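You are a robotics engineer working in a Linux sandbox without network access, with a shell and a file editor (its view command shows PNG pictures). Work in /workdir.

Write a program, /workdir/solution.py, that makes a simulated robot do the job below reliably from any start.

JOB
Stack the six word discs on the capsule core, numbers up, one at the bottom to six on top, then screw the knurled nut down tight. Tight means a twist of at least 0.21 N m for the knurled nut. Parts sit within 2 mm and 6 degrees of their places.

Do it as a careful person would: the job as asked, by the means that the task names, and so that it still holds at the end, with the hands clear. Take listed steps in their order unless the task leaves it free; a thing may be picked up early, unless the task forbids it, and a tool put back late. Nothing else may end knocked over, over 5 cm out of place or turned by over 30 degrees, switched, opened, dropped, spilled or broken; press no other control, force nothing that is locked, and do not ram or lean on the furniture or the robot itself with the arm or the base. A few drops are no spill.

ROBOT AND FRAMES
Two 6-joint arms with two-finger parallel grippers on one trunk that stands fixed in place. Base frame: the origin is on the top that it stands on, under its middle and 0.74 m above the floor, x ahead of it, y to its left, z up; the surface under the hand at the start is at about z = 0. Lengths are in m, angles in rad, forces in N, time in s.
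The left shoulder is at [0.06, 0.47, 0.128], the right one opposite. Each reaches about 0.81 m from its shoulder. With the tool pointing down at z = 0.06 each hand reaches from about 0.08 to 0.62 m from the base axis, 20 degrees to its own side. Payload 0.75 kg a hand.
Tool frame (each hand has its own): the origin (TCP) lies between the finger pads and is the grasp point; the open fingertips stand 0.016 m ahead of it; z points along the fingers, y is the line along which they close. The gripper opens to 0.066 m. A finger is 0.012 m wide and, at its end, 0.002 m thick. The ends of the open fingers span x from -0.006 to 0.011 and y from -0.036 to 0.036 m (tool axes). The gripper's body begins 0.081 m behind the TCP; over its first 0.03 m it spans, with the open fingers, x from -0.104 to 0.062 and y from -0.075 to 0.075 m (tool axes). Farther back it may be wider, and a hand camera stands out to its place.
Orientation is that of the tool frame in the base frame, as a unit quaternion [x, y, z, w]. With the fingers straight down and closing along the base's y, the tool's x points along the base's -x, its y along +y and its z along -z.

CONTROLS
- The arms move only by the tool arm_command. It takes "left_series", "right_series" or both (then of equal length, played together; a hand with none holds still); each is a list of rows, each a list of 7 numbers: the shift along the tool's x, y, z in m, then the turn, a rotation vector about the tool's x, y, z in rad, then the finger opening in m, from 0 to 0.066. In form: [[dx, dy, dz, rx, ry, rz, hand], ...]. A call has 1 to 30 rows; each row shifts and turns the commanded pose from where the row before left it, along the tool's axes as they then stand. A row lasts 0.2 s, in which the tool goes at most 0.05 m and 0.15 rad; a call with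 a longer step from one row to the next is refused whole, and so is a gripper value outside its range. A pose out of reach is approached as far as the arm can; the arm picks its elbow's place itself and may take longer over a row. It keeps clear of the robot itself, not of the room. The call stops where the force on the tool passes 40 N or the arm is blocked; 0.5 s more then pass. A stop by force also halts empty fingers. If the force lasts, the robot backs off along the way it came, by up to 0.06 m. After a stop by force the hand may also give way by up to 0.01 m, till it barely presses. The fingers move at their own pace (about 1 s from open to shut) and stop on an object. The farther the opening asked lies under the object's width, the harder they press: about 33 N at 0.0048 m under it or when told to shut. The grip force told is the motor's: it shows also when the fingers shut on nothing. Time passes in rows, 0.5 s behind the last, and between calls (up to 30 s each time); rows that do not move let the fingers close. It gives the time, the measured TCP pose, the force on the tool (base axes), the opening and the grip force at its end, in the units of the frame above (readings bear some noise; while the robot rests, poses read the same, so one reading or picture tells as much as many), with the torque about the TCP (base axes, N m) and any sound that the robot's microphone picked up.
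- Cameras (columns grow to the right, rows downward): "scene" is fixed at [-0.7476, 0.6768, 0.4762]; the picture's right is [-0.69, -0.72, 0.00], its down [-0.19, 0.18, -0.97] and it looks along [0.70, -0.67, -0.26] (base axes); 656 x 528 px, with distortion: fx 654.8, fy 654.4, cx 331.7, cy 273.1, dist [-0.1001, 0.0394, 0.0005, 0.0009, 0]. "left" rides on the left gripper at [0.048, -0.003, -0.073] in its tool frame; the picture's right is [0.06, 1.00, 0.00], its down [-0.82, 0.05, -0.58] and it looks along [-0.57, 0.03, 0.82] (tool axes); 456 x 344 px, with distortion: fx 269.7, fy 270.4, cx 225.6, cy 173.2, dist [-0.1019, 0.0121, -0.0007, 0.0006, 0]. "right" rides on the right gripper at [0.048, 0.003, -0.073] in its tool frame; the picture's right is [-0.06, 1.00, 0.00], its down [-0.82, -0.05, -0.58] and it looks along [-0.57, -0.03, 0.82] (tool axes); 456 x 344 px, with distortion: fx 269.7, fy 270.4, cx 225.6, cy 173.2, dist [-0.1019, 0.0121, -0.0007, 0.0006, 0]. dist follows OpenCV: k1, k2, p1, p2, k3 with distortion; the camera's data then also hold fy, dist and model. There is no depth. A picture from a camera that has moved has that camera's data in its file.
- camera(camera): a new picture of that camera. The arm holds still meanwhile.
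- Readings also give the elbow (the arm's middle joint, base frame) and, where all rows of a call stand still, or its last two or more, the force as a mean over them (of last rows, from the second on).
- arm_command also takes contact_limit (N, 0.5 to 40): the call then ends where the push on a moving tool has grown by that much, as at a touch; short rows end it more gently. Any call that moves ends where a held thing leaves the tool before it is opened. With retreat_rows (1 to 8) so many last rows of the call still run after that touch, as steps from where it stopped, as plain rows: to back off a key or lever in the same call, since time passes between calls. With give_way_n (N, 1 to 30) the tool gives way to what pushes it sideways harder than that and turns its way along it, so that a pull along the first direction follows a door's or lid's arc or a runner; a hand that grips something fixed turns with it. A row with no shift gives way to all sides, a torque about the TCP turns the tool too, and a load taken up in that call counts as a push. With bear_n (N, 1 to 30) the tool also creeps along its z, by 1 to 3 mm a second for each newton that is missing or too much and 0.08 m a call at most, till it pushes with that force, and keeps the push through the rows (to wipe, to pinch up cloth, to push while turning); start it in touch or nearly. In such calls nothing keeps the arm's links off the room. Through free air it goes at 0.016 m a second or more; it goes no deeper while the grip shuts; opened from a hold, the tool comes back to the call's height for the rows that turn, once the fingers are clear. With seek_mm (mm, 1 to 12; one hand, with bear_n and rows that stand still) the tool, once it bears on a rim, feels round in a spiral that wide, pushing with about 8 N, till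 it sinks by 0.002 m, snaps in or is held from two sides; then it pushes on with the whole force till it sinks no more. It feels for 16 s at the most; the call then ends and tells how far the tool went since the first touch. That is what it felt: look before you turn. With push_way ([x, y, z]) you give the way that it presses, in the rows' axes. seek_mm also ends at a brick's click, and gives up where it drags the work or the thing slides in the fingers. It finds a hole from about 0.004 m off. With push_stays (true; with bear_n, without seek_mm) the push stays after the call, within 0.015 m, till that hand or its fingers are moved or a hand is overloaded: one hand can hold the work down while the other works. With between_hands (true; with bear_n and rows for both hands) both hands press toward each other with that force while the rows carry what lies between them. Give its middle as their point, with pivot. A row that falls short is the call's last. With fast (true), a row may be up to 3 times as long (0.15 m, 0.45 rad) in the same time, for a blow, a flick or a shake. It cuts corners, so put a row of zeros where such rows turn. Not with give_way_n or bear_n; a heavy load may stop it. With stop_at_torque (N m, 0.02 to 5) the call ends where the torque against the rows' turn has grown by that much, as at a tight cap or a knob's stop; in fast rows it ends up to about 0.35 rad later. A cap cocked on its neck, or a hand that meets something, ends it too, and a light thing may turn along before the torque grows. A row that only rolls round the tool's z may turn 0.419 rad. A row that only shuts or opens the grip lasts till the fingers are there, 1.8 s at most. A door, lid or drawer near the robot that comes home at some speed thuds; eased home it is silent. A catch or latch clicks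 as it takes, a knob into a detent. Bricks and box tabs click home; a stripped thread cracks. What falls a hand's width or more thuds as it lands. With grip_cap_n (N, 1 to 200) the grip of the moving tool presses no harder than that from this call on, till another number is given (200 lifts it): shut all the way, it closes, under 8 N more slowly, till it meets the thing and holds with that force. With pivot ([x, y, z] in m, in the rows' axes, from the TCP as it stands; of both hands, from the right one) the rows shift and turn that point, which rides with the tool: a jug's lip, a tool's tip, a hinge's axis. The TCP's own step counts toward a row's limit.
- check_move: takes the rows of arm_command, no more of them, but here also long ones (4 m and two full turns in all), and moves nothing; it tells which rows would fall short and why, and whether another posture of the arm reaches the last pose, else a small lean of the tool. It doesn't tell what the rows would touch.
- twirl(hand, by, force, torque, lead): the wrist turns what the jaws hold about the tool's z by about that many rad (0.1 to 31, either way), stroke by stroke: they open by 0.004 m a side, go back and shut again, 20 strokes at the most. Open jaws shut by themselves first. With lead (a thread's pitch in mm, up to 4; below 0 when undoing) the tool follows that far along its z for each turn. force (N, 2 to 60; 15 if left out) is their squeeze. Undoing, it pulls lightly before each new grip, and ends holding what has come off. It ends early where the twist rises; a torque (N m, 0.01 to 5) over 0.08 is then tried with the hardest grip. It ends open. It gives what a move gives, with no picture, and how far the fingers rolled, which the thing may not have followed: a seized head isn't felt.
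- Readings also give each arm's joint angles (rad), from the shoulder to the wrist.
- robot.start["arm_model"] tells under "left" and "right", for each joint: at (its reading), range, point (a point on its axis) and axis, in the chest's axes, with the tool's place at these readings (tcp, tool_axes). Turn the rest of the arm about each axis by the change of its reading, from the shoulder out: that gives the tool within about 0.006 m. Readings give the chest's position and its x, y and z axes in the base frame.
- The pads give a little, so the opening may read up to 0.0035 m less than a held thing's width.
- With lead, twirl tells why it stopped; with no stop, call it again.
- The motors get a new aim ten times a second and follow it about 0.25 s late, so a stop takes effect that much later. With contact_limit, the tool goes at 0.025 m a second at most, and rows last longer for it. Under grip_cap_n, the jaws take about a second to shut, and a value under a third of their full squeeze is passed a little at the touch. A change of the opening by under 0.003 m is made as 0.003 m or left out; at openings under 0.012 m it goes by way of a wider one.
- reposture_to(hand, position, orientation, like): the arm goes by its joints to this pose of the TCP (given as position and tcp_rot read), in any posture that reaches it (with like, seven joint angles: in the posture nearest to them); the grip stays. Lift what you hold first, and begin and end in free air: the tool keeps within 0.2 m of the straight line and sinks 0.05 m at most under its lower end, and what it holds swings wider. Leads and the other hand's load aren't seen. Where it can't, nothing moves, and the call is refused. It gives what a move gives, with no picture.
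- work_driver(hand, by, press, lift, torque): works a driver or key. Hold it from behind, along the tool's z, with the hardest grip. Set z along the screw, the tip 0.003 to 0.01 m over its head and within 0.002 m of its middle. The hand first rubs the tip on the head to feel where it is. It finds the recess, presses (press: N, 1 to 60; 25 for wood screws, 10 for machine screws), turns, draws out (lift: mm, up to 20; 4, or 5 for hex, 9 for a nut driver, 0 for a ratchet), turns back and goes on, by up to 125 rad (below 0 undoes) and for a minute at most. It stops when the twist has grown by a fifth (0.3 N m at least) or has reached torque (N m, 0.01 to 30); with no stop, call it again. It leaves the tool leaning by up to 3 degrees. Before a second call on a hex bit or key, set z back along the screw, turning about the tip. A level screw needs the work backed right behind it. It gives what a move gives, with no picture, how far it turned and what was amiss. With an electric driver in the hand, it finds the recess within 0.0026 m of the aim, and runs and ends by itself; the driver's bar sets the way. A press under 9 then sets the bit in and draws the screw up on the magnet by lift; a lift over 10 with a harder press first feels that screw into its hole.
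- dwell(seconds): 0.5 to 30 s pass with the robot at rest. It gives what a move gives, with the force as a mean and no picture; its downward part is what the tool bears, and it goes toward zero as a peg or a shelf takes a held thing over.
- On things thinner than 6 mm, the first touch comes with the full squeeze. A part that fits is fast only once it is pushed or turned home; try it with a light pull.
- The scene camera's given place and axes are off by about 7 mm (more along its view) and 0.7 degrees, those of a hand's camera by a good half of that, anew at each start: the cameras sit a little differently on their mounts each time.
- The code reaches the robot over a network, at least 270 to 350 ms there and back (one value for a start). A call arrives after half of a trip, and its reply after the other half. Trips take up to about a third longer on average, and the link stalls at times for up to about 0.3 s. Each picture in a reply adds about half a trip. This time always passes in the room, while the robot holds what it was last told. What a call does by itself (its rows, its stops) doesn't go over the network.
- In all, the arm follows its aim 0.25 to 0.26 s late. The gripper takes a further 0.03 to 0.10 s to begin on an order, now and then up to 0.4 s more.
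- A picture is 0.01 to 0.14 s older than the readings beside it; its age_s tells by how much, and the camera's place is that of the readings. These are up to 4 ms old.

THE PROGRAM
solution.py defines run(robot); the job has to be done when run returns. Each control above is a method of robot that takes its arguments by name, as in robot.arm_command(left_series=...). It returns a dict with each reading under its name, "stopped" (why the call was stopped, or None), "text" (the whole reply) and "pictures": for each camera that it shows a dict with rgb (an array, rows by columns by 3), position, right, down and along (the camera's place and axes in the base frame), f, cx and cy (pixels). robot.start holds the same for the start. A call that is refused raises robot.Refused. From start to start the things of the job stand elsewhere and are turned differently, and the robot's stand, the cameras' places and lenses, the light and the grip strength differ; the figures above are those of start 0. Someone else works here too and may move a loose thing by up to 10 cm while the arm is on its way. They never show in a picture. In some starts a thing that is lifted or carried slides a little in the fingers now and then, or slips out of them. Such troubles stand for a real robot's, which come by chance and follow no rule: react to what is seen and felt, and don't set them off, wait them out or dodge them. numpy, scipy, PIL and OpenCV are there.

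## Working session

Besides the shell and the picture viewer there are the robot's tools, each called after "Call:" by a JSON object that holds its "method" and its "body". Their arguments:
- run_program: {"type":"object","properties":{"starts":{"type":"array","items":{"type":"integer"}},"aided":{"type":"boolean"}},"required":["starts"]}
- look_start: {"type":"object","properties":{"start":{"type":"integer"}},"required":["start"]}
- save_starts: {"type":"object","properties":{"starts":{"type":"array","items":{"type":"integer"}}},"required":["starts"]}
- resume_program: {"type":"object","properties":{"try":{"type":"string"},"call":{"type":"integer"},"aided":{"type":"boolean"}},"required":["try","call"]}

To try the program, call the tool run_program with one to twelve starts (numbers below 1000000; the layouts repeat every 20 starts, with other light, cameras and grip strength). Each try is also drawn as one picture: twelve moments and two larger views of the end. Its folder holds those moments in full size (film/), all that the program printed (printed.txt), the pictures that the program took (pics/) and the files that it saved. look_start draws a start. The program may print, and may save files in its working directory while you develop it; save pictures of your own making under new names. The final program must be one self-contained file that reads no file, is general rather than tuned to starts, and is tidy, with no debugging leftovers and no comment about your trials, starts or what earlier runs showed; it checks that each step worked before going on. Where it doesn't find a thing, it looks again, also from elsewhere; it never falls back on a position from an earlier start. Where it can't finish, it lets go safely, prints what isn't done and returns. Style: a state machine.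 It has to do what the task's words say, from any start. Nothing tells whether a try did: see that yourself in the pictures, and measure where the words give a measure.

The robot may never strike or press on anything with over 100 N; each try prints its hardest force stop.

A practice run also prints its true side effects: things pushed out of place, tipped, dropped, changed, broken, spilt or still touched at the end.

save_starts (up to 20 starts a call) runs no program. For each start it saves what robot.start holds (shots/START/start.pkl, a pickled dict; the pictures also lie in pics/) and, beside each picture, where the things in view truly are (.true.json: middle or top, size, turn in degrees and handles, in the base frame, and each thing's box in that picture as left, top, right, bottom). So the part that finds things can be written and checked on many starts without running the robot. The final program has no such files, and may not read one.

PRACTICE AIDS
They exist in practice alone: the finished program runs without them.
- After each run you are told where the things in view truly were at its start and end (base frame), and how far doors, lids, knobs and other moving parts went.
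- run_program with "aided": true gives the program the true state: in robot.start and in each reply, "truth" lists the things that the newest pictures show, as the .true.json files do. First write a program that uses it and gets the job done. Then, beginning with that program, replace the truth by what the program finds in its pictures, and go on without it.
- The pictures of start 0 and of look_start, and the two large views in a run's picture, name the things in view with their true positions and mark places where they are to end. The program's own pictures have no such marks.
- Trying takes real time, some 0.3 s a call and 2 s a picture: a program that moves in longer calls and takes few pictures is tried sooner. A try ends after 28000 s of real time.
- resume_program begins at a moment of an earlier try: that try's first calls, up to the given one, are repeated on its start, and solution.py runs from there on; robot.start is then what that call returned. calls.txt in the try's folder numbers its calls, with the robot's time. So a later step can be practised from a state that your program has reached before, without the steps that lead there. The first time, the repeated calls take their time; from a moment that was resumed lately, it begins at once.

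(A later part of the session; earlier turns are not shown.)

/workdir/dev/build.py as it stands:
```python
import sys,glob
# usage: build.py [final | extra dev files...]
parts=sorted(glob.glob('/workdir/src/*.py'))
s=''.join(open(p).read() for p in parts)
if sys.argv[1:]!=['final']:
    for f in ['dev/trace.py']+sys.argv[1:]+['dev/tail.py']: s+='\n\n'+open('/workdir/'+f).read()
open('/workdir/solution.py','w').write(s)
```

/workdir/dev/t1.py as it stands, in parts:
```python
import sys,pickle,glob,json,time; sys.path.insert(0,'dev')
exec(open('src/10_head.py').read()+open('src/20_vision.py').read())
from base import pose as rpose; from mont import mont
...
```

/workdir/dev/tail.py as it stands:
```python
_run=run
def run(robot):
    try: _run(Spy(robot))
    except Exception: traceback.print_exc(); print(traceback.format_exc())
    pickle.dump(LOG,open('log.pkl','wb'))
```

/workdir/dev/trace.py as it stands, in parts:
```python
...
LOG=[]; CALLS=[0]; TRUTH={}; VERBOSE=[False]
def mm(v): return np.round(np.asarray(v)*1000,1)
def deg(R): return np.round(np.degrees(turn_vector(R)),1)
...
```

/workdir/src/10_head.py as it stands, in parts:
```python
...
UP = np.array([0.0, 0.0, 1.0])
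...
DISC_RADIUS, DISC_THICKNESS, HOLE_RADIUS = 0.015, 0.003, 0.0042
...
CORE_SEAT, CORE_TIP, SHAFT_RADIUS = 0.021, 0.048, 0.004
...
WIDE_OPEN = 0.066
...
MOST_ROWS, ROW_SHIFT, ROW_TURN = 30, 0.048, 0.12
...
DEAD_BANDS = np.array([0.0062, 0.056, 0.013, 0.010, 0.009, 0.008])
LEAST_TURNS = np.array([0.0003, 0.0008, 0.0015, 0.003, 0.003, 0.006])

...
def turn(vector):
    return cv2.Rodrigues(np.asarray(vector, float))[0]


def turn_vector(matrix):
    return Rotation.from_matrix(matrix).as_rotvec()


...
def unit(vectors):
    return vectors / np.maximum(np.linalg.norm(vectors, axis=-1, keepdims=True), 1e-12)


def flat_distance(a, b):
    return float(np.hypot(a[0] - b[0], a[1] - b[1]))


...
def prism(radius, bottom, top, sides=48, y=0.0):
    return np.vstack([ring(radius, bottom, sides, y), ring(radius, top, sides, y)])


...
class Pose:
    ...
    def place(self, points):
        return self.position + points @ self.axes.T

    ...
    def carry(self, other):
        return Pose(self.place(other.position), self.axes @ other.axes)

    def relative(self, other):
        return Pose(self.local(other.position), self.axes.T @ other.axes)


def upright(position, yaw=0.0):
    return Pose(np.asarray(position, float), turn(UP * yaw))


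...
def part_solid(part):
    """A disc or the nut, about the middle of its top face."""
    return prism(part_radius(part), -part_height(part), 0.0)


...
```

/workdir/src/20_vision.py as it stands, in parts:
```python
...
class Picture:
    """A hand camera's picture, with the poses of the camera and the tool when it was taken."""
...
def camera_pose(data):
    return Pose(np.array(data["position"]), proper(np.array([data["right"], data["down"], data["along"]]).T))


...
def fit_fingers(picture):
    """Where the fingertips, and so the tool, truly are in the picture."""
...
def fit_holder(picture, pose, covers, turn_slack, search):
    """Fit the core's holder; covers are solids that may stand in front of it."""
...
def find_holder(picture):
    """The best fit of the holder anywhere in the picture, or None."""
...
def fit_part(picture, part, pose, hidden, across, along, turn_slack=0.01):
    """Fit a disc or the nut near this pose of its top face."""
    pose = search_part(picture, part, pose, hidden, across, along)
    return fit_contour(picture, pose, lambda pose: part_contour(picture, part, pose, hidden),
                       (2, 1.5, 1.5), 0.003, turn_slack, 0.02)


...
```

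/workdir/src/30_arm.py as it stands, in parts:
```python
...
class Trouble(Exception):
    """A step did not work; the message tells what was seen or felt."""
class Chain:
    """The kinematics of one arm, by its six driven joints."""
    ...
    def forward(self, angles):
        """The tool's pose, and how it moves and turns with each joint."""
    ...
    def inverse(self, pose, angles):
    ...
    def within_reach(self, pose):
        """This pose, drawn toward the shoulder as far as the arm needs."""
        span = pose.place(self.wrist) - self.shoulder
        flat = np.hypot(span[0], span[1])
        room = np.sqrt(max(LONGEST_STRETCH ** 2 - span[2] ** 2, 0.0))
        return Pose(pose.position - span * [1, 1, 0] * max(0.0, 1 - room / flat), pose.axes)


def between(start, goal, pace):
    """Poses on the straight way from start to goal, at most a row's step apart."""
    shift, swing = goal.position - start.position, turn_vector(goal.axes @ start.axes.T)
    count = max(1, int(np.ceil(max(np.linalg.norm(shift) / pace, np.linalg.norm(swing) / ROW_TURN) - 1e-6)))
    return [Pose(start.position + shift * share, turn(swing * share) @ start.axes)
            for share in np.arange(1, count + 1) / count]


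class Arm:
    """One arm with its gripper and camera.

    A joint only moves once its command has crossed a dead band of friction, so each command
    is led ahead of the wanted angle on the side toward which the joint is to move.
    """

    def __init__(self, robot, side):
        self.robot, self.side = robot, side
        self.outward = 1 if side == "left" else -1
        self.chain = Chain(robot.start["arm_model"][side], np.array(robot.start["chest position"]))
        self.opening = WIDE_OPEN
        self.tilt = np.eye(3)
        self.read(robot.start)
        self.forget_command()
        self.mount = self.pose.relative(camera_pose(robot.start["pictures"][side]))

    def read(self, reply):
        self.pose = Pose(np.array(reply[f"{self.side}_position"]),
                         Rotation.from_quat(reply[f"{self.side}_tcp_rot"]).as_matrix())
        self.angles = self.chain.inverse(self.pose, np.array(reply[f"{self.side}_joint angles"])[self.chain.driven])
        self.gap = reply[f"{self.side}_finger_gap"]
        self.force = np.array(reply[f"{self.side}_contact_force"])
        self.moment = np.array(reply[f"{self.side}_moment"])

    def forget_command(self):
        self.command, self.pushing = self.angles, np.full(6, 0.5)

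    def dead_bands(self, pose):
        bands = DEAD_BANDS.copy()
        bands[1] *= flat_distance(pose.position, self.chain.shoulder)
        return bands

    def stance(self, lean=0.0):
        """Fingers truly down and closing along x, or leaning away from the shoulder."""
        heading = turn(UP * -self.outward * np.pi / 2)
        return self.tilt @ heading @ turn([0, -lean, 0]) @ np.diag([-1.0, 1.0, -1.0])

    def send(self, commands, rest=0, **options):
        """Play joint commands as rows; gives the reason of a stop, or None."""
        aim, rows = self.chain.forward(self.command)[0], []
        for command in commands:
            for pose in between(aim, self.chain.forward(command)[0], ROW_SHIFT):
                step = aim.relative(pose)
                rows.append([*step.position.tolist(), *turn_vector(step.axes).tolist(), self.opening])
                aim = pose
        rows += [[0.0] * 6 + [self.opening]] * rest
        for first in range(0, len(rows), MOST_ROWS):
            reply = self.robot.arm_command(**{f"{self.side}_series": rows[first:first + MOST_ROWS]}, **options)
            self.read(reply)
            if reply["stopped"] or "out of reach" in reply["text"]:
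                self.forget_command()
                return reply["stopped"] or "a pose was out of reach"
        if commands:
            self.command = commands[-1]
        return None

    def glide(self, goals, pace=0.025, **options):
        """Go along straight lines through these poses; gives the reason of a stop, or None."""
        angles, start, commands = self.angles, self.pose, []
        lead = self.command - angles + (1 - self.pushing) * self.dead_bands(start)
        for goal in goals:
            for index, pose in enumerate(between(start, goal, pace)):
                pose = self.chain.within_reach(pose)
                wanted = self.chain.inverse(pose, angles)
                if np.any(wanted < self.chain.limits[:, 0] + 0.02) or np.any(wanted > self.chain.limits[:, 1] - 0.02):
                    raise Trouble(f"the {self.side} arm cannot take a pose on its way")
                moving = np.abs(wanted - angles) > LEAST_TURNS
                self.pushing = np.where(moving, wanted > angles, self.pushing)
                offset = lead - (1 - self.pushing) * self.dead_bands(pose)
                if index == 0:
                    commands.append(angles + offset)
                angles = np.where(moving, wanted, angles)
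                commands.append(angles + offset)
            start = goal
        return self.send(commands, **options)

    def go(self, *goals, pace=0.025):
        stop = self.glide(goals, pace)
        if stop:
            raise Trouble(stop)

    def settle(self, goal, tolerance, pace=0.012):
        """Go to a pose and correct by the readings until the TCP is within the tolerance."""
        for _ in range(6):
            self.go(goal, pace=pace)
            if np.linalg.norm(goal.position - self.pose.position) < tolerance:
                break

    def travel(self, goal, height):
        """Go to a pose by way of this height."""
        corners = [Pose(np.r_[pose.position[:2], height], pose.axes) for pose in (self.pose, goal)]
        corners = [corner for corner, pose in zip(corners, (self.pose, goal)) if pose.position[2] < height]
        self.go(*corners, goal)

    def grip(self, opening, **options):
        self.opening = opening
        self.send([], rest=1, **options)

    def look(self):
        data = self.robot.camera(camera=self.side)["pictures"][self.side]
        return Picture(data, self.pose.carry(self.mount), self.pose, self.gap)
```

Call:
{"method": "run_program", "body": {"starts": [21], "aided": true}}

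```text
start 21: the program ran to its end; ended at 337 s after 242 calls; force stops 0; side effects: none; picture: runs/008_start21/film.png
truly, at the start (base frame, m): word disc middle [0.22, 0.176, 0.019], turned -85.0 degrees; word disc middle [0.267, 0.105, 0.019], turned -103.0 degrees; word disc middle [0.231, 0.234, 0.019], turned -94.0 degrees; word disc middle [0.29, 0.223, 0.019], turned -121.0 degrees; word disc middle [0.208, 0.117, 0.019], turned -76.0 degrees; word disc middle [0.279, 0.164, 0.019], turned -112.0 degrees; knurled nut middle [0.269, -0.144, 0.007], turned 97.0 degrees; capsule core middle [0.285, -0.05, 0.028], turned -90.0 degrees; capsule leaflet middle [0.519, -0.158, 0.133], turned -82.0 degrees; disc stand middle [0.249, 0.17, 0.01], turned -101.0 degrees
truly, at the end (base frame, m): word disc middle [0.22, 0.176, 0.019], turned -85.0 degrees; word disc middle [0.267, 0.105, 0.019], turned -103.0 degrees; word disc middle [0.231, 0.234, 0.019], turned -94.0 degrees; word disc middle [0.29, 0.223, 0.019], turned -121.0 degrees; word disc middle [0.208, 0.117, 0.019], turned -76.0 degrees; word disc middle [0.279, 0.164, 0.019], turned -112.0 degrees; knurled nut middle [0.269, -0.144, 0.007], turned 97.0 degrees; capsule core middle [0.285, -0.05, 0.028], turned -90.0 degrees; capsule leaflet middle [0.519, -0.158, 0.133], turned -82.0 degrees; disc stand middle [0.249, 0.17, 0.01], turned -101.0 degrees; boxed capsule kit middle [0.573, -0.517, 0.066], turned -89.0 degrees; boxed capsule kit middle [0.577, -0.52, 0.022], turned -90.0 degrees
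 -1.   9.2] [ 0.2 -1.   9.2] [-0.1 -0.6  6.2] [1.5 0.2 5.8] [1.4 0.3 4.5]
C [-1.5  0.3 12.1] [-1.6  0.5  8.5] [-1.1  0.1  6.4] [0.5 0.6 5.6] [0.7 0.3 5.7] [ 1.  -0.   5.2] [ 1.5 -1.1  5. ] [ 1.  -0.1  1.7] [-0.1 -0.5  0.7]
C [-4.7 -1.5 12.7] [-1.   0.5 10.9] [-1.1  0.7  9.7] [-0.   0.9  7.4] [0.6 0.  6.7] [ 0.7 -0.2  6.7] [ 1.3 -1.5  6.7] [-0.4  1.1  1.4] [-0.3  0.5  1.2]
C [ 0.4 -2.2 13.5] [-0.4 -0.9 11. ] [-0.4 -0.3  9.1] [-1.   0.3  7.9] [-0.   0.8  7.6] [-0.   1.   7.4] [0.2 1.1 6.9] [0.5 0.1 5.9] [ 1.3 -1.   4.9]
C [-1.6 -2.7 12. ] [-2.3 -1.4  8.7] [-0.6  0.3  7.3] [0.5 1.  7.2] [0.5 1.  6.7] [0.4 0.9 6.1] [0.6 0.5 4.6] [ 0.5 -0.5  3.4] [ 0.2 -2.   1.9]
B [ 1.7 -3.7 21. ] [ 0.3  0.1 10.4] [-0.5  0.3  8.7] [-0.7  0.1  8.5] [-0.7  0.2  5.1] [-0.5 -0.   4.3] [-0.4 -0.5  3.9] [-0.4 -1.   2.6] [-0.2  0.6 -4.2]
B [ 0.9 -0.5  9.2] [0.5 0.4 6.6] [ 0.  -0.1  5.8] [-0.3  0.5  3.6] [-0.6  0.1  3.8] [-0.5 -0.   3.5] [-0.3 -0.4  3.8] [-0.2 -0.8  0.8] [-0.2  0.8 -5.8]
B [ 0.7 -1.  13.5] [0.3 0.8 8.6] [-0.   0.7  8.9] [-0.1  0.3  9.2] [-0.5 -1.2  8.2] [-0.5  0.5  1.8] [-0.5 -0.1  0.9] [-0.6 -0.4 -0.1] [-0.6  0.2 -4. ]
B [ 1.8  2.6 16.2] [ 0.6  1.  19.7] [-1.  -0.2 20.5] [-0.2 -1.2 21.7] [-0.1 -1.7 17.5] [-0.3 -0.7 12.3] [0.3 1.  3.7] [0.3 0.9 2.9] [ 0.3  1.2 -1.4]
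B [-2.2 -3.5 12.6] [-2.4 -0.3  9.1] [0.  0.9 6.9] [0.  0.9 7.2] [0.1 0.7 7.6] [ 0.4 -0.5  8. ] [ 0.3 -0.1  1.4] [ 0.4 -0.  -0.4] [ 0.2  0.6 -4.2]
B [ 0.2  0.5 10.9] [ 0.2  0.3 11.6] [-0.3 -0.1 12. ] [-0.1 -0.5  8.5] [-0.7 -0.   3. ] [-0.6 -0.3  3.3] [-0.5 -0.6  3.4] [ 0.1 -0.3 -0.7] [ 0.8  0.9 -3.6]
C [ 0.8 -1.  14.6] [ 0.3 -0.1 10.7] [ 0.2 -0.1 11. ] [ 0.2 -0.  11.2] [-0.1  0.8 10. ] [-0.1  0.8 10.4] [ 0.1  0.2 10.2] [-0.1  0.1 10.6] [ 0.2 -1.4 13.5]
C [-1.5 -0.6 14.8] [-1.5 -0.6 15.1] [-0.2 -0.2 12.9] [-0.4  0.5  9.6] [-0.3  0.4  9.9] [-0.4  0.4 10.4] [ 0.3  0.2 10.6] [ 0.7 -0.8 10.2] [ 0.5 -0.   4.7]
C [ 2.8 -3.5 15.7] [ 0.8  1.1 10.4] [-0.7  0.4 11.6] [-0.6 -0.3 15. ] [-0.6 -1.2 14.8] [-1.1  0.2  9.7] [-1.   0.1  9.3] [ 1.  -0.7  9.7] [0.7 1.2 3.2]
C [-3.3 -1.8 13.8] [-1.9 -1.4 13.9] [ 1.6  0.5 11.1] [ 1.6  0.6 10.6] [0.5 0.3 9.9] [-0.3  0.4 10.3] [-0.3  0.  12. ] [-0.  -0.8 13.1] [-0.1 -1.1  7.7]
C [ 0.7  1.9 17.1] [ 0.  -0.  22.6] [-0.2 -0.1 22.8] [-0.2 -0.2 22.8] [-0.1 -0.3 22.8] [-0.1 -0.3 22.7] [-0.3  0.4 15.1] [-0.1 -0.1 15.1] [ 0.2 -0.7 14.8]
C [-1.1 -6.4 19.9] [-2.7  1.1 11. ] [-1.1  1.3 11.1] [-0.8  0.4 15.6] [ 1.2  0.6 16. ] [ 1.1  0.6 15.2] [ 1.4 -0.2 15.1] [-0.1  0.4  8.8] [-0.4  0.3  9.1]
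```

```bash
cd /workdir && cat runs/008_start21/printed.txt
```

```text
B [ 0.8 -1.1 13.7] [-0.6  0.6  9.2] [-0.5  0.4  8.9] [-0.5  0.4  6.6] [ 0.  -0.9  5.9] [ 0.1 -1.   4.3] [-0.6 -0.   1.7] [-0.7  0.5  0.2] [-0.3 -0.  -1.9]
B [-2.9 -1.  11.7] [-2.6 -0.4  9.6] [-0.6  0.8  6. ] [-0.3  0.7  2.6] [0.3 0.6 0.8] [ 0.8 -0.1 -0.2] [ 1.4 -1.3 -0.6] [ 1.  -0.3 -3.9] [-0.1  1.5 -7.5]
B [ 0.1  0.3 14.7] [ 0.6 -0.5 11.4] [-0.1  0.3  9.1] [-0.5 -0.3  8.6] [-0.4 -0.1  6.7] [-0.5 -0.3  4.5] [ 0.1 -0.9  3.4] [-0.1 -0.3  1.6] [-0.2 -0.7 -0.6]
B [-3.3 -1.2 12.8] [-1.4 -0.6 10.6] [-0.6 -0.9  8.7] [-0.3  1.2  5.1] [0.  0.9 2.6] [0.3 0.5 0.8] [ 0.1 -0.2 -0.9] [ 0.2 -1.2 -1.9] [ 0.1 -1.1 -4. ]
B [ 0.5  1.3 12.5] [-0.5  1.3  8.9] [-0.6  1.5  5.5] [-0.1  0.3  2.1] [ 0.7 -0.6  1.3] [ 1.1 -1.7  0.1] [ 1.1 -1.4 -2.3] [ 0.2 -0.2 -5.9] [-1.3  0.5 -9.3]
B [-0.8  0.4 14.3] [-0.2 -0.8 11.7] [-0.1 -0.5  9.9] [-0.5 -0.5  7.5] [-0.5 -0.1  5.5] [-0.1 -0.7  1.9] [ 1.1 -0.2  0.6] [ 0.8  0.3 -1.1] [ 0.4  1.3 -4.1]
C [ 1.7 -1.9 11.3] [-0.  -0.1  7.4] [-0.1  0.2  6.5] [-0.2  0.3  5.5] [-0.3  0.5  5.3] [-0.2  0.2  5.1] [ 0.4 -0.3  4.9] [ 0.2 -0.6  3.9] [-0.1 -0.5  2. ]
C [ 2.3 -0.2 14.5] [-1.1  0.5 11.3] [-1.2  0.6 11.1] [-1.2  0.5 10.6] [-0.2 -1.   9.2] [ 0.2 -1.   9.2] [-0.1 -0.6  6.2] [1.5 0.2 5.8] [1.4 0.3 4.5]
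C [-1.5  0.3 12.1] [-1.6  0.5  8.5] [-1.1  0.1  6.4] [0.5 0.6 5.6] [0.7 0.3 5.7] [ 1.  -0.   5.2] [ 1.5 -1.1  5. ] [ 1.  -0.1  1.7] [-0.1 -0.5  0.7]
C [-4.7 -1.5 12.7] [-1.   0.5 10.9] [-1.1  0.7  9.7] [-0.   0.9  7.4] [0.6 0.  6.7] [ 0.7 -0.2  6.7] [ 1.3 -1.5  6.7] [-0.4  1.1  1.4] [-0.3  0.5  1.2]
C [ 0.4 -2.2 13.5] [-0.4 -0.9 11. ] [-0.4 -0.3  9.1] [-1.   0.3  7.9] [-0.   0.8  7.6] [-0.   1.   7.4] [0.2 1.1 6.9] [0.5 0.1 5.9] [ 1.3 -1.   4.9]
C [-1.6 -2.7 12. ] [-2.3 -1.4  8.7] [-0.6  0.3  7.3] [0.5 1.  7.2] [0.5 1.  6.7] [0.4 0.9 6.1] [0.6 0.5 4.6] [ 0.5 -0.5  3.4] [ 0.2 -2.   1.9]
B [ 1.7 -3.7 21. ] [ 0.3  0.1 10.4] [-0.5  0.3  8.7] [-0.7  0.1  8.5] [-0.7  0.2  5.1] [-0.5 -0.   4.3] [-0.4 -0.5  3.9] [-0.4 -1.   2.6] [-0.2  0.6 -4.2]
B [ 0.9 -0.5  9.2] [0.5 0.4 6.6] [ 0.  -0.1  5.8] [-0.3  0.5  3.6] [-0.6  0.1  3.8] [-0.5 -0.   3.5] [-0.3 -0.4  3.8] [-0.2 -0.8  0.8] [-0.2  0.8 -5.8]
B [ 0.7 -1.  13.5] [0.3 0.8 8.6] [-0.   0.7  8.9] [-0.1  0.3  9.2] [-0.5 -1.2  8.2] [-0.5  0.5  1.8] [-0.5 -0.1  0.9] [-0.6 -0.4 -0.1] [-0.6  0.2 -4. ]
B [ 1.8  2.6 16.2] [ 0.6  1.  19.7] [-1.  -0.2 20.5] [-0.2 -1.2 21.7] [-0.1 -1.7 17.5] [-0.3 -0.7 12.3] [0.3 1.  3.7] [0.3 0.9 2.9] [ 0.3  1.2 -1.4]
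B [-2.2 -3.5 12.6] [-2.4 -0.3  9.1] [0.  0.9 6.9] [0.  0.9 7.2] [0.1 0.7 7.6] [ 0.4 -0.5  8. ] [ 0.3 -0.1  1.4] [ 0.4 -0.  -0.4] [ 0.2  0.6 -4.2]
B [ 0.2  0.5 10.9] [ 0.2  0.3 11.6] [-0.3 -0.1 12. ] [-0.1 -0.5  8.5] [-0.7 -0.   3. ] [-0.6 -0.3  3.3] [-0.5 -0.6  3.4] [ 0.1 -0.3 -0.7] [ 0.8  0.9 -3.6]
C [ 0.8 -1.  14.6] [ 0.3 -0.1 10.7] [ 0.2 -0.1 11. ] [ 0.2 -0.  11.2] [-0.1  0.8 10. ] [-0.1  0.8 10.4] [ 0.1  0.2 10.2] [-0.1  0.1 10.6] [ 0.2 -1.4 13.5]
C [-1.5 -0.6 14.8] [-1.5 -0.6 15.1] [-0.2 -0.2 12.9] [-0.4  0.5  9.6] [-0.3  0.4  9.9] [-0.4  0.4 10.4] [ 0.3  0.2 10.6] [ 0.7 -0.8 10.2] [ 0.5 -0.   4.7]
C [ 2.8 -3.5 15.7] [ 0.8  1.1 10.4] [-0.7  0.4 11.6] [-0.6 -0.3 15. ] [-0.6 -1.2 14.8] [-1.1  0.2  9.7] [-1.   0.1  9.3] [ 1.  -0.7  9.7] [0.7 1.2 3.2]
C [-3.3 -1.8 13.8] [-1.9 -1.4 13.9] [ 1.6  0.5 11.1] [ 1.6  0.6 10.6] [0.5 0.3 9.9] [-0.3  0.4 10.3] [-0.3  0.  12. ] [-0.  -0.8 13.1] [-0.1 -1.1  7.7]
C [ 0.7  1.9 17.1] [ 0.  -0.  22.6] [-0.2 -0.1 22.8] [-0.2 -0.2 22.8] [-0.1 -0.3 22.8] [-0.1 -0.3 22.7] [-0.3  0.4 15.1] [-0.1 -0.1 15.1] [ 0.2 -0.7 14.8]
C [-1.1 -6.4 19.9] [-2.7  1.1 11. ] [-1.1  1.3 11.1] [-0.8  0.4 15.6] [ 1.2  0.6 16. ] [ 1.1  0.6 15.2] [ 1.4 -0.2 15.1] [-0.1  0.4  8.8] [-0.4  0.3  9.1]
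```

```bash
cd /workdir && python - <<'E'
s=open('src/30_arm.py').read()
a=s.index('class Arm:')
s=s[:a]+'''class Arm:
    """One arm with its gripper and camera.

    The hand truly leans a few degrees from its readings. Its pose is given with that lean taken
    out, as far as the pictures have told it.
    """

    def __init__(self, robot, side):
        self.robot, self.side = robot, side
        self.outward = 1 if side == "left" else -1
        self.chain = Chain(robot.start["arm_model"][side], np.array(robot.start["chest position"]))
        self.opening, self.tilt, self.mounts = WIDE_OPEN, np.eye(3), []
        self.read(robot.start)
        self.forget_command()
        self.mount = self.pose.relative(camera_pose(robot.start["pictures"][side]))
        self.calibrate(self.picture(robot.start))

    @property
    def pose(self):
        return Pose(self.reading.position, self.tilt @ self.reading.axes)

    def read(self, reply):
        self.reading = Pose(np.array(reply[f"{self.side}_position"]),
                            Rotation.from_quat(reply[f"{self.side}_tcp_rot"]).as_matrix())
        self.angles = self.chain.inverse(self.reading, np.array(reply[f"{self.side}_joint angles"])[self.chain.driven])
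        self.gap = reply[f"{self.side}_finger_gap"]
        self.force = np.array(reply[f"{self.side}_contact_force"])
        self.moment = np.array(reply[f"{self.side}_moment"])

    def forget_command(self):
        self.command, self.pushing = self.angles, np.full(6, 0.5)

    def picture(self, reply):
        return Picture(reply["pictures"][self.side], self.pose.carry(self.mount), self.pose, self.gap)

    def look(self):
        return self.picture(self.robot.camera(camera=self.side))

    def calibrate(self, picture):
        """Learn the camera's place on the hand from a picture of the open fingers."""
        fit = fit_fingers(picture)
        if fit.support > 0.9:
            self.mounts.append(fit.pose.relative(picture.camera).position)
            self.mount = Pose(np.median(self.mounts, axis=0), self.mount.axes)

    def level(self, seen):
        """Learn the hand's lean from a thing that stands upright; gives that thing's pose anew."""
        local = self.pose.relative(seen)
        self.tilt = swing_onto(seen.axes[:, 2], UP) @ self.tilt
        return self.pose.carry(local)

    def stance(self, lean=0.0):
        """Fingers down and closing along x, leaning away from the shoulder by this much."""
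        return turn(UP * -self.outward * np.pi / 2) @ turn([0, -lean, 0]) @ np.diag([-1.0, 1.0, -1.0])

    def dead_bands(self, pose):
        bands = DEAD_BANDS.copy()
        bands[1] *= flat_distance(pose.position, self.chain.shoulder)
        return bands

    def send(self, commands, rest=0, **options):
        """Play joint commands as rows; gives the reason of a stop, or None."""
        aim, rows = self.chain.forward(self.command)[0], []
        for command in commands:
            for pose in between(aim, self.chain.forward(command)[0], ROW_SHIFT):
                step = aim.relative(pose)
                rows.append([*step.position.tolist(), *turn_vector(step.axes).tolist(), self.opening])
                aim = pose
            self.pushing = np.clip(self.pushing + (command - self.command) / self.dead_bands(aim), 0, 1)
            self.command = command
        rows += [[0.0] * 6 + [self.opening]] * rest
        for first in range(0, len(rows), MOST_ROWS):
            reply = self.robot.arm_command(**{f"{self.side}_series": rows[first:first + MOST_ROWS]}, **options)
            self.read(reply)
            if reply["stopped"] or "out of reach" in reply["text"]:
                self.forget_command()
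                return reply["stopped"] or "a pose was out of reach"
        return None

    def glide(self, goals, pace, **options):
        """Go along straight lines through these poses; gives the reason of a stop, or None.

        A joint only moves once its command has crossed a dead band of friction, so the command
        is led ahead on the side toward which the joint is to move.
        """
        angles, pushing, start, commands = self.angles, self.pushing, self.reading, []
        lead = self.command - angles + (1 - pushing) * self.dead_bands(start)
        for goal in goals:
            goal = Pose(goal.position, self.tilt.T @ goal.axes)
            for pose in between(start, goal, pace):
                wanted = self.chain.inverse(self.chain.within_reach(pose), angles)
                if np.any(wanted < self.chain.limits[:, 0] + 0.02) or np.any(wanted > self.chain.limits[:, 1] - 0.02):
                    raise Trouble(f"the {self.side} arm cannot take a pose on its way")
                moving = np.abs(wanted - angles) > LEAST_TURNS
                pushing = np.where(moving, wanted > angles, pushing)
                offset = lead - (1 - pushing) * self.dead_bands(pose)
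                if not commands:
                    commands.append(angles + offset)
                angles = np.where(moving, wanted, angles)
                commands.append(angles + offset)
            start = goal
        return self.send(commands, rest=1, **options)

    def go(self, *goals, pace=0.025):
        stop = self.glide(goals, pace)
        if stop:
            raise Trouble(stop)

    def travel(self, goal, height):
        """Go to a pose by way of this height."""
        ends = [pose for pose in (self.pose, goal) if pose.position[2] < height]
        self.go(*[Pose(np.r_[pose.position[:2], height], pose.axes) for pose in ends], goal)

    def nudge(self, shift, rows=1):
        """Shift the command a little."""
        aim = self.chain.forward(self.command)[0]
        stop = self.send([self.chain.inverse(self.chain.within_reach(Pose(aim.position + shift * share, aim.axes)), self.command)
                          for share in np.arange(1, rows + 1) / rows])
        if stop:
            raise Trouble(stop)

    def settle(self, position, across, along):
        """Correct by the readings until the TCP is this near to a place, across and in height."""
        for _ in range(8):
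            miss = position - self.pose.position
            if np.hypot(miss[0], miss[1]) < across and abs(miss[2]) < along:
                return True
            self.nudge(np.clip(miss, -0.005, 0.005))
        return False

    def grip(self, opening, **options):
        self.opening = opening
        self.send([], rest=1, **options)
'''
open('src/30_arm.py','w').write(s)
s=open('src/10_head.py').read()
s=s.replace('''def flat_distance''','''def swing_onto(direction, goal):
    """The least rotation that takes one unit vector onto another."""
    axis = np.cross(direction, goal)
    return turn(unit(axis) * np.arctan2(np.linalg.norm(axis), direction @ goal))


def flat_distance''')
s=s.replace("LEAST_TURNS = np.array([0.0003, 0.0008, 0.0015, 0.003, 0.003, 0.006])","LEAST_TURNS = np.array([0.001, 0.002, 0.003, 0.005, 0.005, 0.01])")
open('src/10_head.py','w').write(s)
s=open('dev/trace.py').read()
s=s[:s.index('_look=')]+'''
_picture=Arm.picture
def picture(self,reply):
    p=_picture(self,reply); p.call=CALLS[0]
    LOG.append(('look',self.side,reply['pictures'][self.side],[(q.position,q.axes) for q in(p.camera,p.tool)],p.gap,TRUTH['now'],CALLS[0]))
    return p
Arm.picture=picture
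_glide=Arm.glide
def glide(self,goals,pace,**o):
    s=_glide(self,goals,pace,**o); g=goals[-1]
    if VERBOSE[0]: print('   [%d] %s -> %s err %s %s F %s gap %.1f'%(CALLS[0],self.side[0],mm(g.position),mm(self.pose.position-g.position),deg(self.pose.axes@g.axes.T),self.force,self.gap*1000))
    return s
Arm.glide=glide
def show(tag,f,frame=None):
    p=f.pose if frame is None else frame.relative(f.pose)
    print('   [%d] %s s%.2f v%.2f %s axis %s'%(CALLS[0],tag,f.support,f.visible,mm(p.position),np.round(np.degrees(p.axes[:2,2]),1)))
'''
open('dev/trace.py','w').write(s)
E
cat > dev/p4.py <<'E'
def run(robot):
    VERBOSE[0]=True
    T=robot.start['truth']
    discs=[np.array(t['centre'])+[0,0,.001] for t in T if t['name']=='word disc']
    core=[np.array(t['centre'])*[1,1,0] for t in T if t['name']=='capsule core'][0]
    arms=[Arm(robot,s) for s in('left','right')]
    for a in arms:
        a.go(Pose(np.array([0.24,0.38*a.outward,0.22]),a.stance())); a.calibrate(a.look()); print(mm(a.mounts))
    a=arms[0]; R=a.stance()
    a.go(Pose(core+[0,.05,.13],R)); p=a.look(); f=find_holder(p); show('holder',f); holder=a.level(f.pose)
    for k in range(1,7):
        print('disc',k)
        hold=np.array([0.002,0,0.0095]); P=upright(discs[k-1]); a.opening=0.048
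        a.travel(Pose(P.position+UP*.045-R@hold,R),0.1)
        p=a.look(); f=fit_part(p,k,P,p.fingers,0.015,0.02); f=fit_part(p,k,f.pose,p.fingers,0.002,0.004,0.05); show('over',f); P=f.pose
        a.go(Pose(P.position-R@hold,R),pace=.01); a.settle(P.position-R@hold,.0012,.0015)
        p=a.look(); f=fit_part(p,k,P,p.fingers,0.006,0.006,0.05); show('at',f); show('tool',f,a.pose); P=f.pose
        a.settle(P.position-R@hold,.0012,.0015)
        a.grip(0.0); print('gap',a.gap, LOG[-1][2]['left_grasp_force'])
        p=a.look(); f=fit_part(p,k,P,p.fingers,0.003,0.003,0.05); show('shut',f,a.pose); held=a.pose.relative(f.pose)
        def goal(back,height): return Pose(holder.position+[0,back,CORE_TIP+height+DISC_THICKNESS]-R@held.position,R)
        a.travel(goal(0.03,0.025),0.095)
        for st in range(2):
            p=a.look(); f=fit_part(p,k,a.pose.carry(held),p.fingers,0.003,0.003,0.1); show('held',f,a.pose); held=a.pose.relative(f.pose)
            covers=[f.pose.place(part_solid(k)),holder.place(prism(DISC_RADIUS,CORE_SEAT,CORE_SEAT+.003*(k-1)))]
            h=fit_holder(p,holder,covers,(0.03,0.03,0.05) if st==0 else 0.005,0.01 if st==0 else 0.003); show('holder',h)
            holder=a.level(h.pose) if st==0 else h.pose
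            if st==0: a.go(goal(0,.02),goal(0,.011),pace=.008)
        tip=holder.place(UP*CORE_TIP); off=a.pose.carry(held).place(-UP*DISC_THICKNESS)-a.pose.position
        for s in range(16):
            e=a.pose.position+off-tip; print('     e',mm(e),a.force)
            if e[2]<-.005: break
            a.nudge(-e*[1,1,0]*(e[2]>-.001)-UP*.0025)
        z=holder.position[2]+CORE_SEAT+.003*(k-1)+.006-off[2]
        a.nudge(UP*min(0,z-a.pose.position[2]),3); print('     e',mm(a.pose.position+off-tip),a.force)
        a.look(); a.grip(0.048)
        a.travel(goal(0.03,0.025),0.09); a.look()
    a.go(Pose(np.array([0.24,0.38*a.outward,0.22]),a.stance()))
E
python dev/build.py dev/p4.py
```

```text
(no output)
```

Call:
{"method": "run_program", "body": {"starts": [21], "aided": true}}

```text
start 21: the program ran to its end; ended at 234 s after 164 calls; force stops 0; side effects: none; picture: runs/009_start21/film.png
truly, at the start (base frame, m): word disc middle [0.22, 0.176, 0.019], turned -85.0 degrees; word disc middle [0.267, 0.105, 0.019], turned -103.0 degrees; word disc middle [0.231, 0.234, 0.019], turned -94.0 degrees; word disc middle [0.29, 0.223, 0.019], turned -121.0 degrees; word disc middle [0.208, 0.117, 0.019], turned -76.0 degrees; word disc middle [0.279, 0.164, 0.019], turned -112.0 degrees; knurled nut middle [0.269, -0.144, 0.007], turned 97.0 degrees; capsule core middle [0.285, -0.05, 0.028], turned -90.0 degrees; capsule leaflet middle [0.519, -0.158, 0.133], turned -82.0 degrees; disc stand middle [0.249, 0.17, 0.01], turned -101.0 degrees
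truly, at the end (base frame, m): word disc middle [0.285, -0.05, 0.023], turned -81.0 degrees; word disc middle [0.285, -0.05, 0.026], turned -104.0 degrees; word disc middle [0.285, -0.05, 0.029], turned -94.0 degrees; word disc middle [0.285, -0.05, 0.032], turned -122.0 degrees; word disc middle [0.285, -0.05, 0.035], turned -75.0 degrees; word disc middle [0.285, -0.05, 0.038], turned -106.0 degrees; knurled nut middle [0.269, -0.144, 0.007], turned 97.0 degrees; disc stand middle [0.249, 0.17, 0.01], turned -101.0 degrees; capsule leaflet middle [0.519, -0.158, 0.133], turned -82.0 degrees; capsule core middle [0.285, -0.05, 0.028], turned -90.0 degrees; boxed capsule kit middle [0.573, -0.517, 0.066], turned -89.0 degrees; boxed capsule kit middle [0.577, -0.52, 0.022], turned -90.0 degrees
 s0.88 v0.73 [2.  0.1 9.1] axis [ 0.9 -0.2]
   [119] holder s0.98 v0.53 [286.9 -49.2   0.3] axis [-0.1 -0. ]
   [120] l -> [286.7 -51.2  71.4] err [ 0.1  0.5 -0.9] [-0.  -0.   0.2] F [-3.7  9.9 -1.3] gap 28.2
   [121] held s0.91 v0.73 [2.  0.1 9.2] axis [ 0.8 -0.2]
   [121] holder s0.91 v0.61 [287.1 -49.2   0.2] axis [0. 0.]
     e [-0.2  0.4 10.1] [-3.7  9.9 -1.3]
     e [0.1 0.6 6.2] [-5.1 12.4 -1.8]
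     e [-0.5 -1.7  5.8] [-0.8  2.4  3.2]
     e [-0.7 -0.4 -1.1] [ 2.4 -5.5  2.8]
     e [-0.3 -0.6 -1.4] [ 0.4 -0.3  1. ]
     e [ 0.2 -1.3 -1.7] [-0.1 -1.2  2.5]
     e [ 0.1 -0.8 -4.5] [ 1.6 -1.7  2.6]
     e [ 0.1 -0.7 -6.7] [ 0.9 -2.5  2.5]
     e [ -0.   -0.6 -10.4] [-3.2  6.   1.8]
   [132] l -> [287.  -21.2  85.4] err [-0.9  2.3 -0.2] [-0.3 -0.3 -0.4] F [  5.2 -12.4  -0.4] gap 48.3
disc 6
   [134] l -> [279.  162.   74.5] err [ 2.8 -3.1  4.3] [-0.2 -0.2  0.5] F [ 0.4 -0.6  2.1] gap 48.3
   [135] over s1.00 v1.00 [279.6 165.6  22.2] axis [-0.2  0.2]
   [136] l -> [279.6 163.6  31.7] err [-1.2  1.1 -1.4] [-0.  -0.2 -0.1] F [ 1.5 -0.9  2.1] gap 48.3
   [140] at s1.00 v1.00 [279.3 166.5  21.4] axis [-0.5  0.3]
   [140] tool s1.00 v1.00 [ 2.8 -0.5  9.9] axis [ 0.7 -0.7]
gap 0.0286 26.7
   [142] shut s1.00 v0.73 [3.  0.  9.8] axis [ 0.5 -0.2]
   [143] l -> [287.1 -22.2  86. ] err [ 0.9  0.7 -3.7] [ 0.5  0.1 -0.3] F [-1.9  4.2  1.6] gap 28.6
   [144] held s0.88 v0.74 [ 2.7  0.  10.3] axis [ 1.  -0.2]
   [144] holder s0.97 v0.48 [286.8 -49.2   0.4] axis [-0.1 -0.1]
   [145] l -> [286.6 -52.   72.7] err [ 0.8 -0.9  4.7] [-0.3 -0.5  0.1] F [ 0.1 -2.6 -2.7] gap 28.2
   [146] held s0.93 v0.73 [ 2.6  0.1 10.6] axis [ 1.4 -0.4]
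   [146] holder s0.93 v0.62 [287.3 -49.5  -0.1] axis [0.  0.1]
     e [ 0.3 -1.  15.9] [ 0.1 -2.6 -2.7]
     e [-0.3 -0.9 12.4] [  7.4 -16.2   1. ]
     e [-0.9 -0.4  8.2] [  7.7 -16.2   0.6]
     e [-1.3  0.   5.6] [  5.1 -12.5   0.9]
     e [-0.7 -0.3  4.2] [  6.7 -14.1   0.6]
     e [0.1 0.2 2.8] [  6.8 -14.2   0. ]
     e [ 0.3 -0.1  1.7] [  6.3 -14.    0.1]
     e [0.1 0.4 0.4] [ 2.8 -5.5  0.2]
     e [ 0.5 -0.7 -0.2] [ 3.8 -9.1  0.2]
     e [ 0.5 -0.7 -0.3] [  5.8 -12.7   4.4]
     e [ 0.4 -0.5 -0.2] [  6.  -14.4   4.9]
     e [-0.4  0.5 -2.7] [ 3.8 -6.8  1.1]
     e [-0.7  1.1 -6. ] [ 3.6 -8.8  1.1]
     e [-0.7  1.1 -6.1] [ 4.1 -7.1  1.7]
   [162] l -> [287.2 -22.1  86.5] err [ 2.2  1.5 -9.1] [1.  0.3 0.2] F [  6.6 -14.4  -0.1] gap 48.3
   [164] l -> [240. 380. 220.] err [-3.4 -4.2 -3.5] [-0.8  0.  -0.4] F [ 3.7 -2.3  1.6] gap 48.3
```

```bash
cd /workdir && cat runs/009_start21/printed.txt
```

```text
   [1] l -> [240. 380. 220.] err [ 0.9 -0.2 -1.4] [ 0.  -0.2  0.1] F [ 4.3 -2.9  3. ] gap 66.0
[]
   [3] r -> [ 240. -380.  220.] err [-0.8 -1.7 -2.4] [0.1 0.2 0. ] F [4.  2.3 1.2] gap 66.0
[[ 44.3   3.2 -70.4]
 [ 44.3   3.2 -70.4]]
   [5] l -> [285.   0. 130.] err [ 0.4  1.2 -2.9] [ 1.1  0.  -0. ] F [-5.1 11.2 -2.3] gap 66.0
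   [6] holder s0.94 v1.00 [285.  -47.8  -0.3] axis [ 0.3 -0.8]
disc 1
   [7] l -> [220.  174.   74.5] err [-1.   0.7  1.9] [-0.6 -0.3  0.6] F [-0.3 -1.6  4.3] gap 47.9
   [8] over s1.00 v1.00 [220.3 177.7  22.2] axis [-0.2  0.4]
   [9] l -> [220.3 175.7  31.7] err [ 1.3 -1.3 -0.8] [-0.2  0.   0.2] F [0.1 0.6 2.6] gap 47.9
   [14] at s0.97 v1.00 [220.3 178.1  21.4] axis [-0.3  0.1]
   [14] tool s0.97 v1.00 [ 2.2  0.6 11.4] axis [ 0.7 -0.7]
gap 0.0287 26.8
   [20] shut s0.95 v0.73 [2.1 0.  8.8] axis [ 0.2 -0.4]
   [21] l -> [285.6 -21.7  85.2] err [-1.1  1.4 -4. ] [ 1.   0.7 -0.7] F [-4.1  9.5 -0.4] gap 28.7
   [22] held s0.85 v0.73 [1.9 0.1 9.2] axis [ 0.8 -0.4]
   [22] holder s0.99 v0.52 [286.2 -49.1   0.2] axis [0.1 0.2]
   [23] l -> [286.3 -50.7  71.3] err [ 0.3 -1.7 -0.4] [-0.3 -0.3 -0.2] F [-3.6  8.6 -0.8] gap 28.7
   [24] held s0.95 v0.73 [1.9 0.1 9.3] axis [ 0.6 -0.3]
   [24] holder s0.90 v0.61 [287.3 -48.8   0.2] axis [0. 0.]
     e [-0.6 -1.8 10.3] [-3.6  8.6 -0.8]
     e [-1.2 -0.9  5. ] [ 2.5 -5.1  2.3]
     e [-0.9  0.4 -0.5] [ 2.1 -7.1  1.3]
     e [-0.4  0.6 -0.5] [ 0.1 -0.3  0.6]
     e [ 0.2 -0.4 -0.9] [-0.4  1.4  1.3]
     e [-0.1 -0.  -5.2] [ 2.5 -5.1  1. ]
     e [  0.6  -0.8 -16.7] [-0.3  1.5  2.6]
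   [33] l -> [287.2 -20.7  85.5] err [1.3 0.1 7.3] [-0.5 -0.2  0.2] F [  5.8 -13.4   1.6] gap 47.8
disc 2
   [35] l -> [267.  103.   74.5] err [-3.1 -0.4  1.2] [-0.3 -0.  -0.2] F [0.6 0.1 2.1] gap 47.8
   [36] over s1.00 v1.00 [268.1 107.2  21.3] axis [-0.1  0.2]
   [37] l -> [268.1 105.2  30.8] err [ 0.6 -0.3  0.5] [0.2 0.2 0.4] F [ 0.5 -1.1  3. ] gap 47.8
   [38] at s1.00 v1.00 [268.1 107.5  21.5] axis [-0.3 -0.2]
   [38] tool s1.00 v1.00 [ 2.6 -0.5  9.8] axis [ 0.1 -0.5]
gap 0.0282 26.7
   [40] shut s1.00 v0.73 [2.1 0.  8.9] axis [ 0.2 -0.7]
   [41] l -> [287.3 -21.   85.2] err [ 0.  -0.8 -2. ] [ 0.1 -0.   0.5] F [-0.1  1.1  2. ] gap 28.2
   [42] held s0.85 v0.73 [2.  0.  9.2] axis [ 0.5 -0.2]
   [42] holder s0.99 v0.53 [286.6 -48.7   0.2] axis [-0.  -0.3]
   [43] l -> [286.5 -51.   71.5] err [-1.  -1.  -2.4] [ 0.4  0.3 -0.6] F [-3.1  8.1  0.2] gap 28.2
   [44] held s0.98 v0.74 [1.9 0.1 9.4] axis [ 0.6 -0.4]
   [44] holder s0.93 v0.59 [287.2 -49.4   0.5] axis [-0.  0.]
     e [-1.6 -0.7  8.2] [-3.1  8.1  0.2]
     e [-0.6 -1.2  6.6] [ 1.5 -3.5  2.1]
     e [-0.9  0.2 -0.3] [ 2.4 -6.1  1.3]
     e [ 0.3  0.8 -0.6] [-2.8  4.8  0. ]
     e [ 0.6 -0.1 -2.5] [-3.5  6.9  1.1]
     e [ 0.7 -0.8 -4.9] [ 0.9 -2.7  3.5]
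     e [ 0.7 -0.5 -8. ] [ 0.9 -3.5  1.4]
     e [  0.4   0.4 -18.7] [ 2.5 -4.5  2.1]
   [54] l -> [287.1 -21.3  85.9] err [0.7 0.6 4.9] [-0.2 -0.9 -0.2] F [  6.  -13.7   0.5] gap 48.3
disc 3
   [56] l -> [231.  232.   74.5] err [-2.7  0.5  0.4] [-0.6 -0.   0.2] F [-0.5 -0.9  2.4] gap 48.3
   [57] over s1.00 v1.00 [231.2 235.8  22.1] axis [0.3 0.6]
   [58] l -> [231.2 233.8  31.6] err [ 1.5  1.9 -0.3] [ 0.3 -0.4  0. ] F [-0.1  0.2  2.8] gap 48.3
   [62] at s0.97 v1.00 [231.1 237.1  21.7] axis [-0.2  0.2]
   [62] tool s0.97 v1.00 [2.5 0.9 8.7] axis [ 0.8 -0.1]
gap 0.0287 27.0
   [64] shut s0.90 v0.73 [2.7 0.  8.7] axis [ 0.6 -0.3]
   [65] l -> [287.1 -22.   85.1] err [ 0.4 -0.1 -2.3] [-0.1  0.5 -0.3] F [ 0.4 -0.8  2.7] gap 28.7
   [66] held s0.91 v0.73 [2.3 0.  9.3] axis [ 1.1 -0.1]
   [66] holder s0.97 v0.54 [286.5 -49.1   0.5] axis [ 0.2 -0.2]
   [67] l -> [286.7 -51.7  71.9] err [ 0.6  0.3 -1. ] [ 0.5 -0.3  0. ] F [  7.3 -17.8  -0.1] gap 28.7
   [68] held s0.95 v0.73 [2.2 0.1 9.6] axis [ 1.4 -0.3]
   [68] holder s0.91 v0.60 [287.  -49.5  -0.1] axis [-0.   0.1]
     e [ 0.4  0.3 10.5] [  7.3 -17.8  -0.1]
     e [ 1.  -0.3 11.1] [  6.1 -12.8  -0.2]
     e [ 0.6 -0.9  9.7] [  6.3 -14.6   1.6]
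     e [0.  0.  4.4] [  8.  -16.7   0.7]
     e [-0.8  0.2  1.4] [ 3.2 -4.9 -2.2]
     e [-0.9 -0.7  0.6] [  5.  -11.8  -1.7]
     e [-0.9  0.3 -3.2] [  7.3 -15.8   0.7]
     e [-0.9  0.2 -5. ] [  6.5 -15.4   0.8]
     e [ -0.8   0.3 -13.3] [  6.5 -14.3   0.3]
   [79] l -> [287.  -21.8  85.5] err [-1.1  1.2  1.8] [-0.4  0.2 -0. ] F [  5.3 -14.1   1.1] gap 47.8
disc 4
   [81] l -> [290.  221.   74.5] err [0.7 0.9 1.5] [-0.3 -0.5 -0.1] F [ 0.1 -1.   3. ] gap 47.8
   [82] over s1.00 v1.00 [290.3 224.2  22. ] axis [0.1 0.7]
   [83] l -> [290.3 222.2  31.5] err [ 0.9 -0.2 -0.3] [ 0.  -0.2 -0.2] F [2.  0.3 3.3] gap 47.8
   [84] at s0.98 v1.00 [290.1 225.1  22. ] axis [-0.4  0.3]
   [84] tool s0.98 v1.00 [ 3.1 -1.1  9.2] axis [ 0.4 -0.2]
gap 0.0289 26.9
   [94] shut s1.00 v0.74 [2.9 0.  9.7] axis [ 0.6 -1.1]
   [95] l -> [287.  -22.4  85.6] err [-5.8 -0.8  0.6] [ 0.2  0.8 -0.2] F [-1.4  2.3  2.7] gap 28.9
   [96] held s0.86 v0.75 [2.8 0.1 9.8] axis [ 0.3 -1.7]
   [96] holder s0.94 v0.53 [286.5 -49.3   0.7] axis [0.2 0.1]
   [97] l -> [286.8 -51.9  72.5] err [ 3.6  0.  -0.7] [-0.  -0.7 -0.3] F [  5.4 -12.3   0.9] gap 28.9
   [98] held s0.94 v0.75 [ 2.7 -0.  10.1] axis [ 0.7 -1.7]
   [98] holder s0.90 v0.58 [287.3 -49.3   0.1] axis [0.  0.1]
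     e [ 3.3  0.1 10.6] [  5.4 -12.3   0.9]
     e [0.3 0.3 5.8] [  6.3 -15.1   0.2]
     e [ 0.2 -0.6  5.5] [  6.5 -14.8   0.7]
     e [ 0.1 -0.2  1.6] [  7.2 -15.6   0.5]
     e [ 0.1 -0.2 -0.5] [  6.1 -15.2   1.1]
     e [-0.3  0.7 -4.5] [  7.  -17.1  -0.2]
     e [-0.3  0.4 -5.6] [  6.6 -15.3  -0.5]
     e [-0.3  0.3 -9.7] [  6.8 -13.    0.2]
   [108] l -> [287.3 -22.1  86.2] err [ 0.5  0.8 -1.8] [-0.   0.4  0.2] F [  7.1 -14.1   0.5] gap 47.9
disc 5
   [110] l -> [208.  115.   74.5] err [-1.7  2.1  0.8] [-0.4 -0.4  0.2] F [ 0.5 -1.6  2.9] gap 47.9
   [111] over s1.00 v1.00 [209.7 119.   21.6] axis [-0.5 -0. ]
   [112] l -> [209.7 117.   31.1] err [3.1 1.2 0.1] [ 0.5 -0.2  0.2] F [ 0.  -1.   2.5] gap 47.9
   [115] at s0.97 v1.00 [209.4 119.4  20.9] axis [-0.7  0. ]
   [115] tool s0.97 v1.00 [2.5 0.3 8.9] axis [ 0.6 -0.5]
gap 0.0282 26.9
   [117] shut s0.94 v0.73 [2.2 0.  8.6] axis [ 0.6 -0.3]
   [118] l -> [287.3 -21.6  84.7] err [-0.5 -0.  -1. ] [ 0.2  0.5 -0.3] F [-1.6  3.6  1.5] gap 28.2
   [119] held s0.88 v0.73 [2.  0.1 9.1] axis [ 0.9 -0.2]
   [119] holder s0.98 v0.53 [286.9 -49.2   0.3] axis [-0.1 -0. ]
   [120] l -> [286.7 -51.2  71.4] err [ 0.1  0.5 -0.9] [-0.  -0.   0.2] F [-3.7  9.9 -1.3] gap 28.2
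   [121] held s0.91 v0.73 [2.  0.1 9.2] axis [ 0.8 -0.2]
   [121] holder s0.91 v0.61 [287.1 -49.2   0.2] axis [0. 0.]
     e [-0.2  0.4 10.1] [-3.7  9.9 -1.3]
     e [0.1 0.6 6.2] [-5.1 12.4 -1.8]
     e [-0.5 -1.7  5.8] [-0.8  2.4  3.2]
     e [-0.7 -0.4 -1.1] [ 2.4 -5.5  2.8]
     e [-0.3 -0.6 -1.4] [ 0.4 -0.3  1. ]
     e [ 0.2 -1.3 -1.7] [-0.1 -1.2  2.5]
     e [ 0.1 -0.8 -4.5] [ 1.6 -1.7  2.6]
     e [ 0.1 -0.7 -6.7] [ 0.9 -2.5  2.5]
     e [ -0.   -0.6 -10.4] [-3.2  6.   1.8]
   [132] l -> [287.  -21.2  85.4] err [-0.9  2.3 -0.2] [-0.3 -0.3 -0.4] F [  5.2 -12.4  -0.4] gap 48.3
disc 6
   [134] l -> [279.  162.   74.5] err [ 2.8 -3.1  4.3] [-0.2 -0.2  0.5] F [ 0.4 -0.6  2.1] gap 48.3
   [135] over s1.00 v1.00 [279.6 165.6  22.2] axis [-0.2  0.2]
   [136] l -> [279.6 163.6  31.7] err [-1.2  1.1 -1.4] [-0.  -0.2 -0.1] F [ 1.5 -0.9  2.1] gap 48.3
   [140] at s1.00 v1.00 [279.3 166.5  21.4] axis [-0.5  0.3]
   [140] tool s1.00 v1.00 [ 2.8 -0.5  9.9] axis [ 0.7 -0.7]
gap 0.0286 26.7
   [142] shut s1.00 v0.73 [3.  0.  9.8] axis [ 0.5 -0.2]
   [143] l -> [287.1 -22.2  86. ] err [ 0.9  0.7 -3.7] [ 0.5  0.1 -0.3] F [-1.9  4.2  1.6] gap 28.6
   [144] held s0.88 v0.74 [ 2.7  0.  10.3] axis [ 1.  -0.2]
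   [144] holder s0.97 v0.48 [286.8 -49.2   0.4] axis [-0.1 -0.1]
   [145] l -> [286.6 -52.   72.7] err [ 0.8 -0.9  4.7] [-0.3 -0.5  0.1] F [ 0.1 -2.6 -2.7] gap 28.2
   [146] held s0.93 v0.73 [ 2.6  0.1 10.6] axis [ 1.4 -0.4]
   [146] holder s0.93 v0.62 [287.3 -49.5  -0.1] axis [0.  0.1]
     e [ 0.3 -1.  15.9] [ 0.1 -2.6 -2.7]
     e [-0.3 -0.9 12.4] [  7.4 -16.2   1. ]
     e [-0.9 -0.4  8.2] [  7.7 -16.2   0.6]
     e [-1.3  0.   5.6] [  5.1 -12.5   0.9]
     e [-0.7 -0.3  4.2] [  6.7 -14.1   0.6]
     e [0.1 0.2 2.8] [  6.8 -14.2   0. ]
     e [ 0.3 -0.1  1.7] [  6.3 -14.    0.1]
     e [0.1 0.4 0.4] [ 2.8 -5.5  0.2]
     e [ 0.5 -0.7 -0.2] [ 3.8 -9.1  0.2]
     e [ 0.5 -0.7 -0.3] [  5.8 -12.7   4.4]
     e [ 0.4 -0.5 -0.2] [  6.  -14.4   4.9]
     e [-0.4  0.5 -2.7] [ 3.8 -6.8  1.1]
     e [-0.7  1.1 -6. ] [ 3.6 -8.8  1.1]
     e [-0.7  1.1 -6.1] [ 4.1 -7.1  1.7]
   [162] l -> [287.2 -22.1  86.5] err [ 2.2  1.5 -9.1] [1.  0.3 0.2] F [  6.6 -14.4  -0.1] gap 48.3
   [164] l -> [240. 380. 220.] err [-3.4 -4.2 -3.5] [-0.8  0.  -0.4] F [ 3.7 -2.3  1.6] gap 48.3
```

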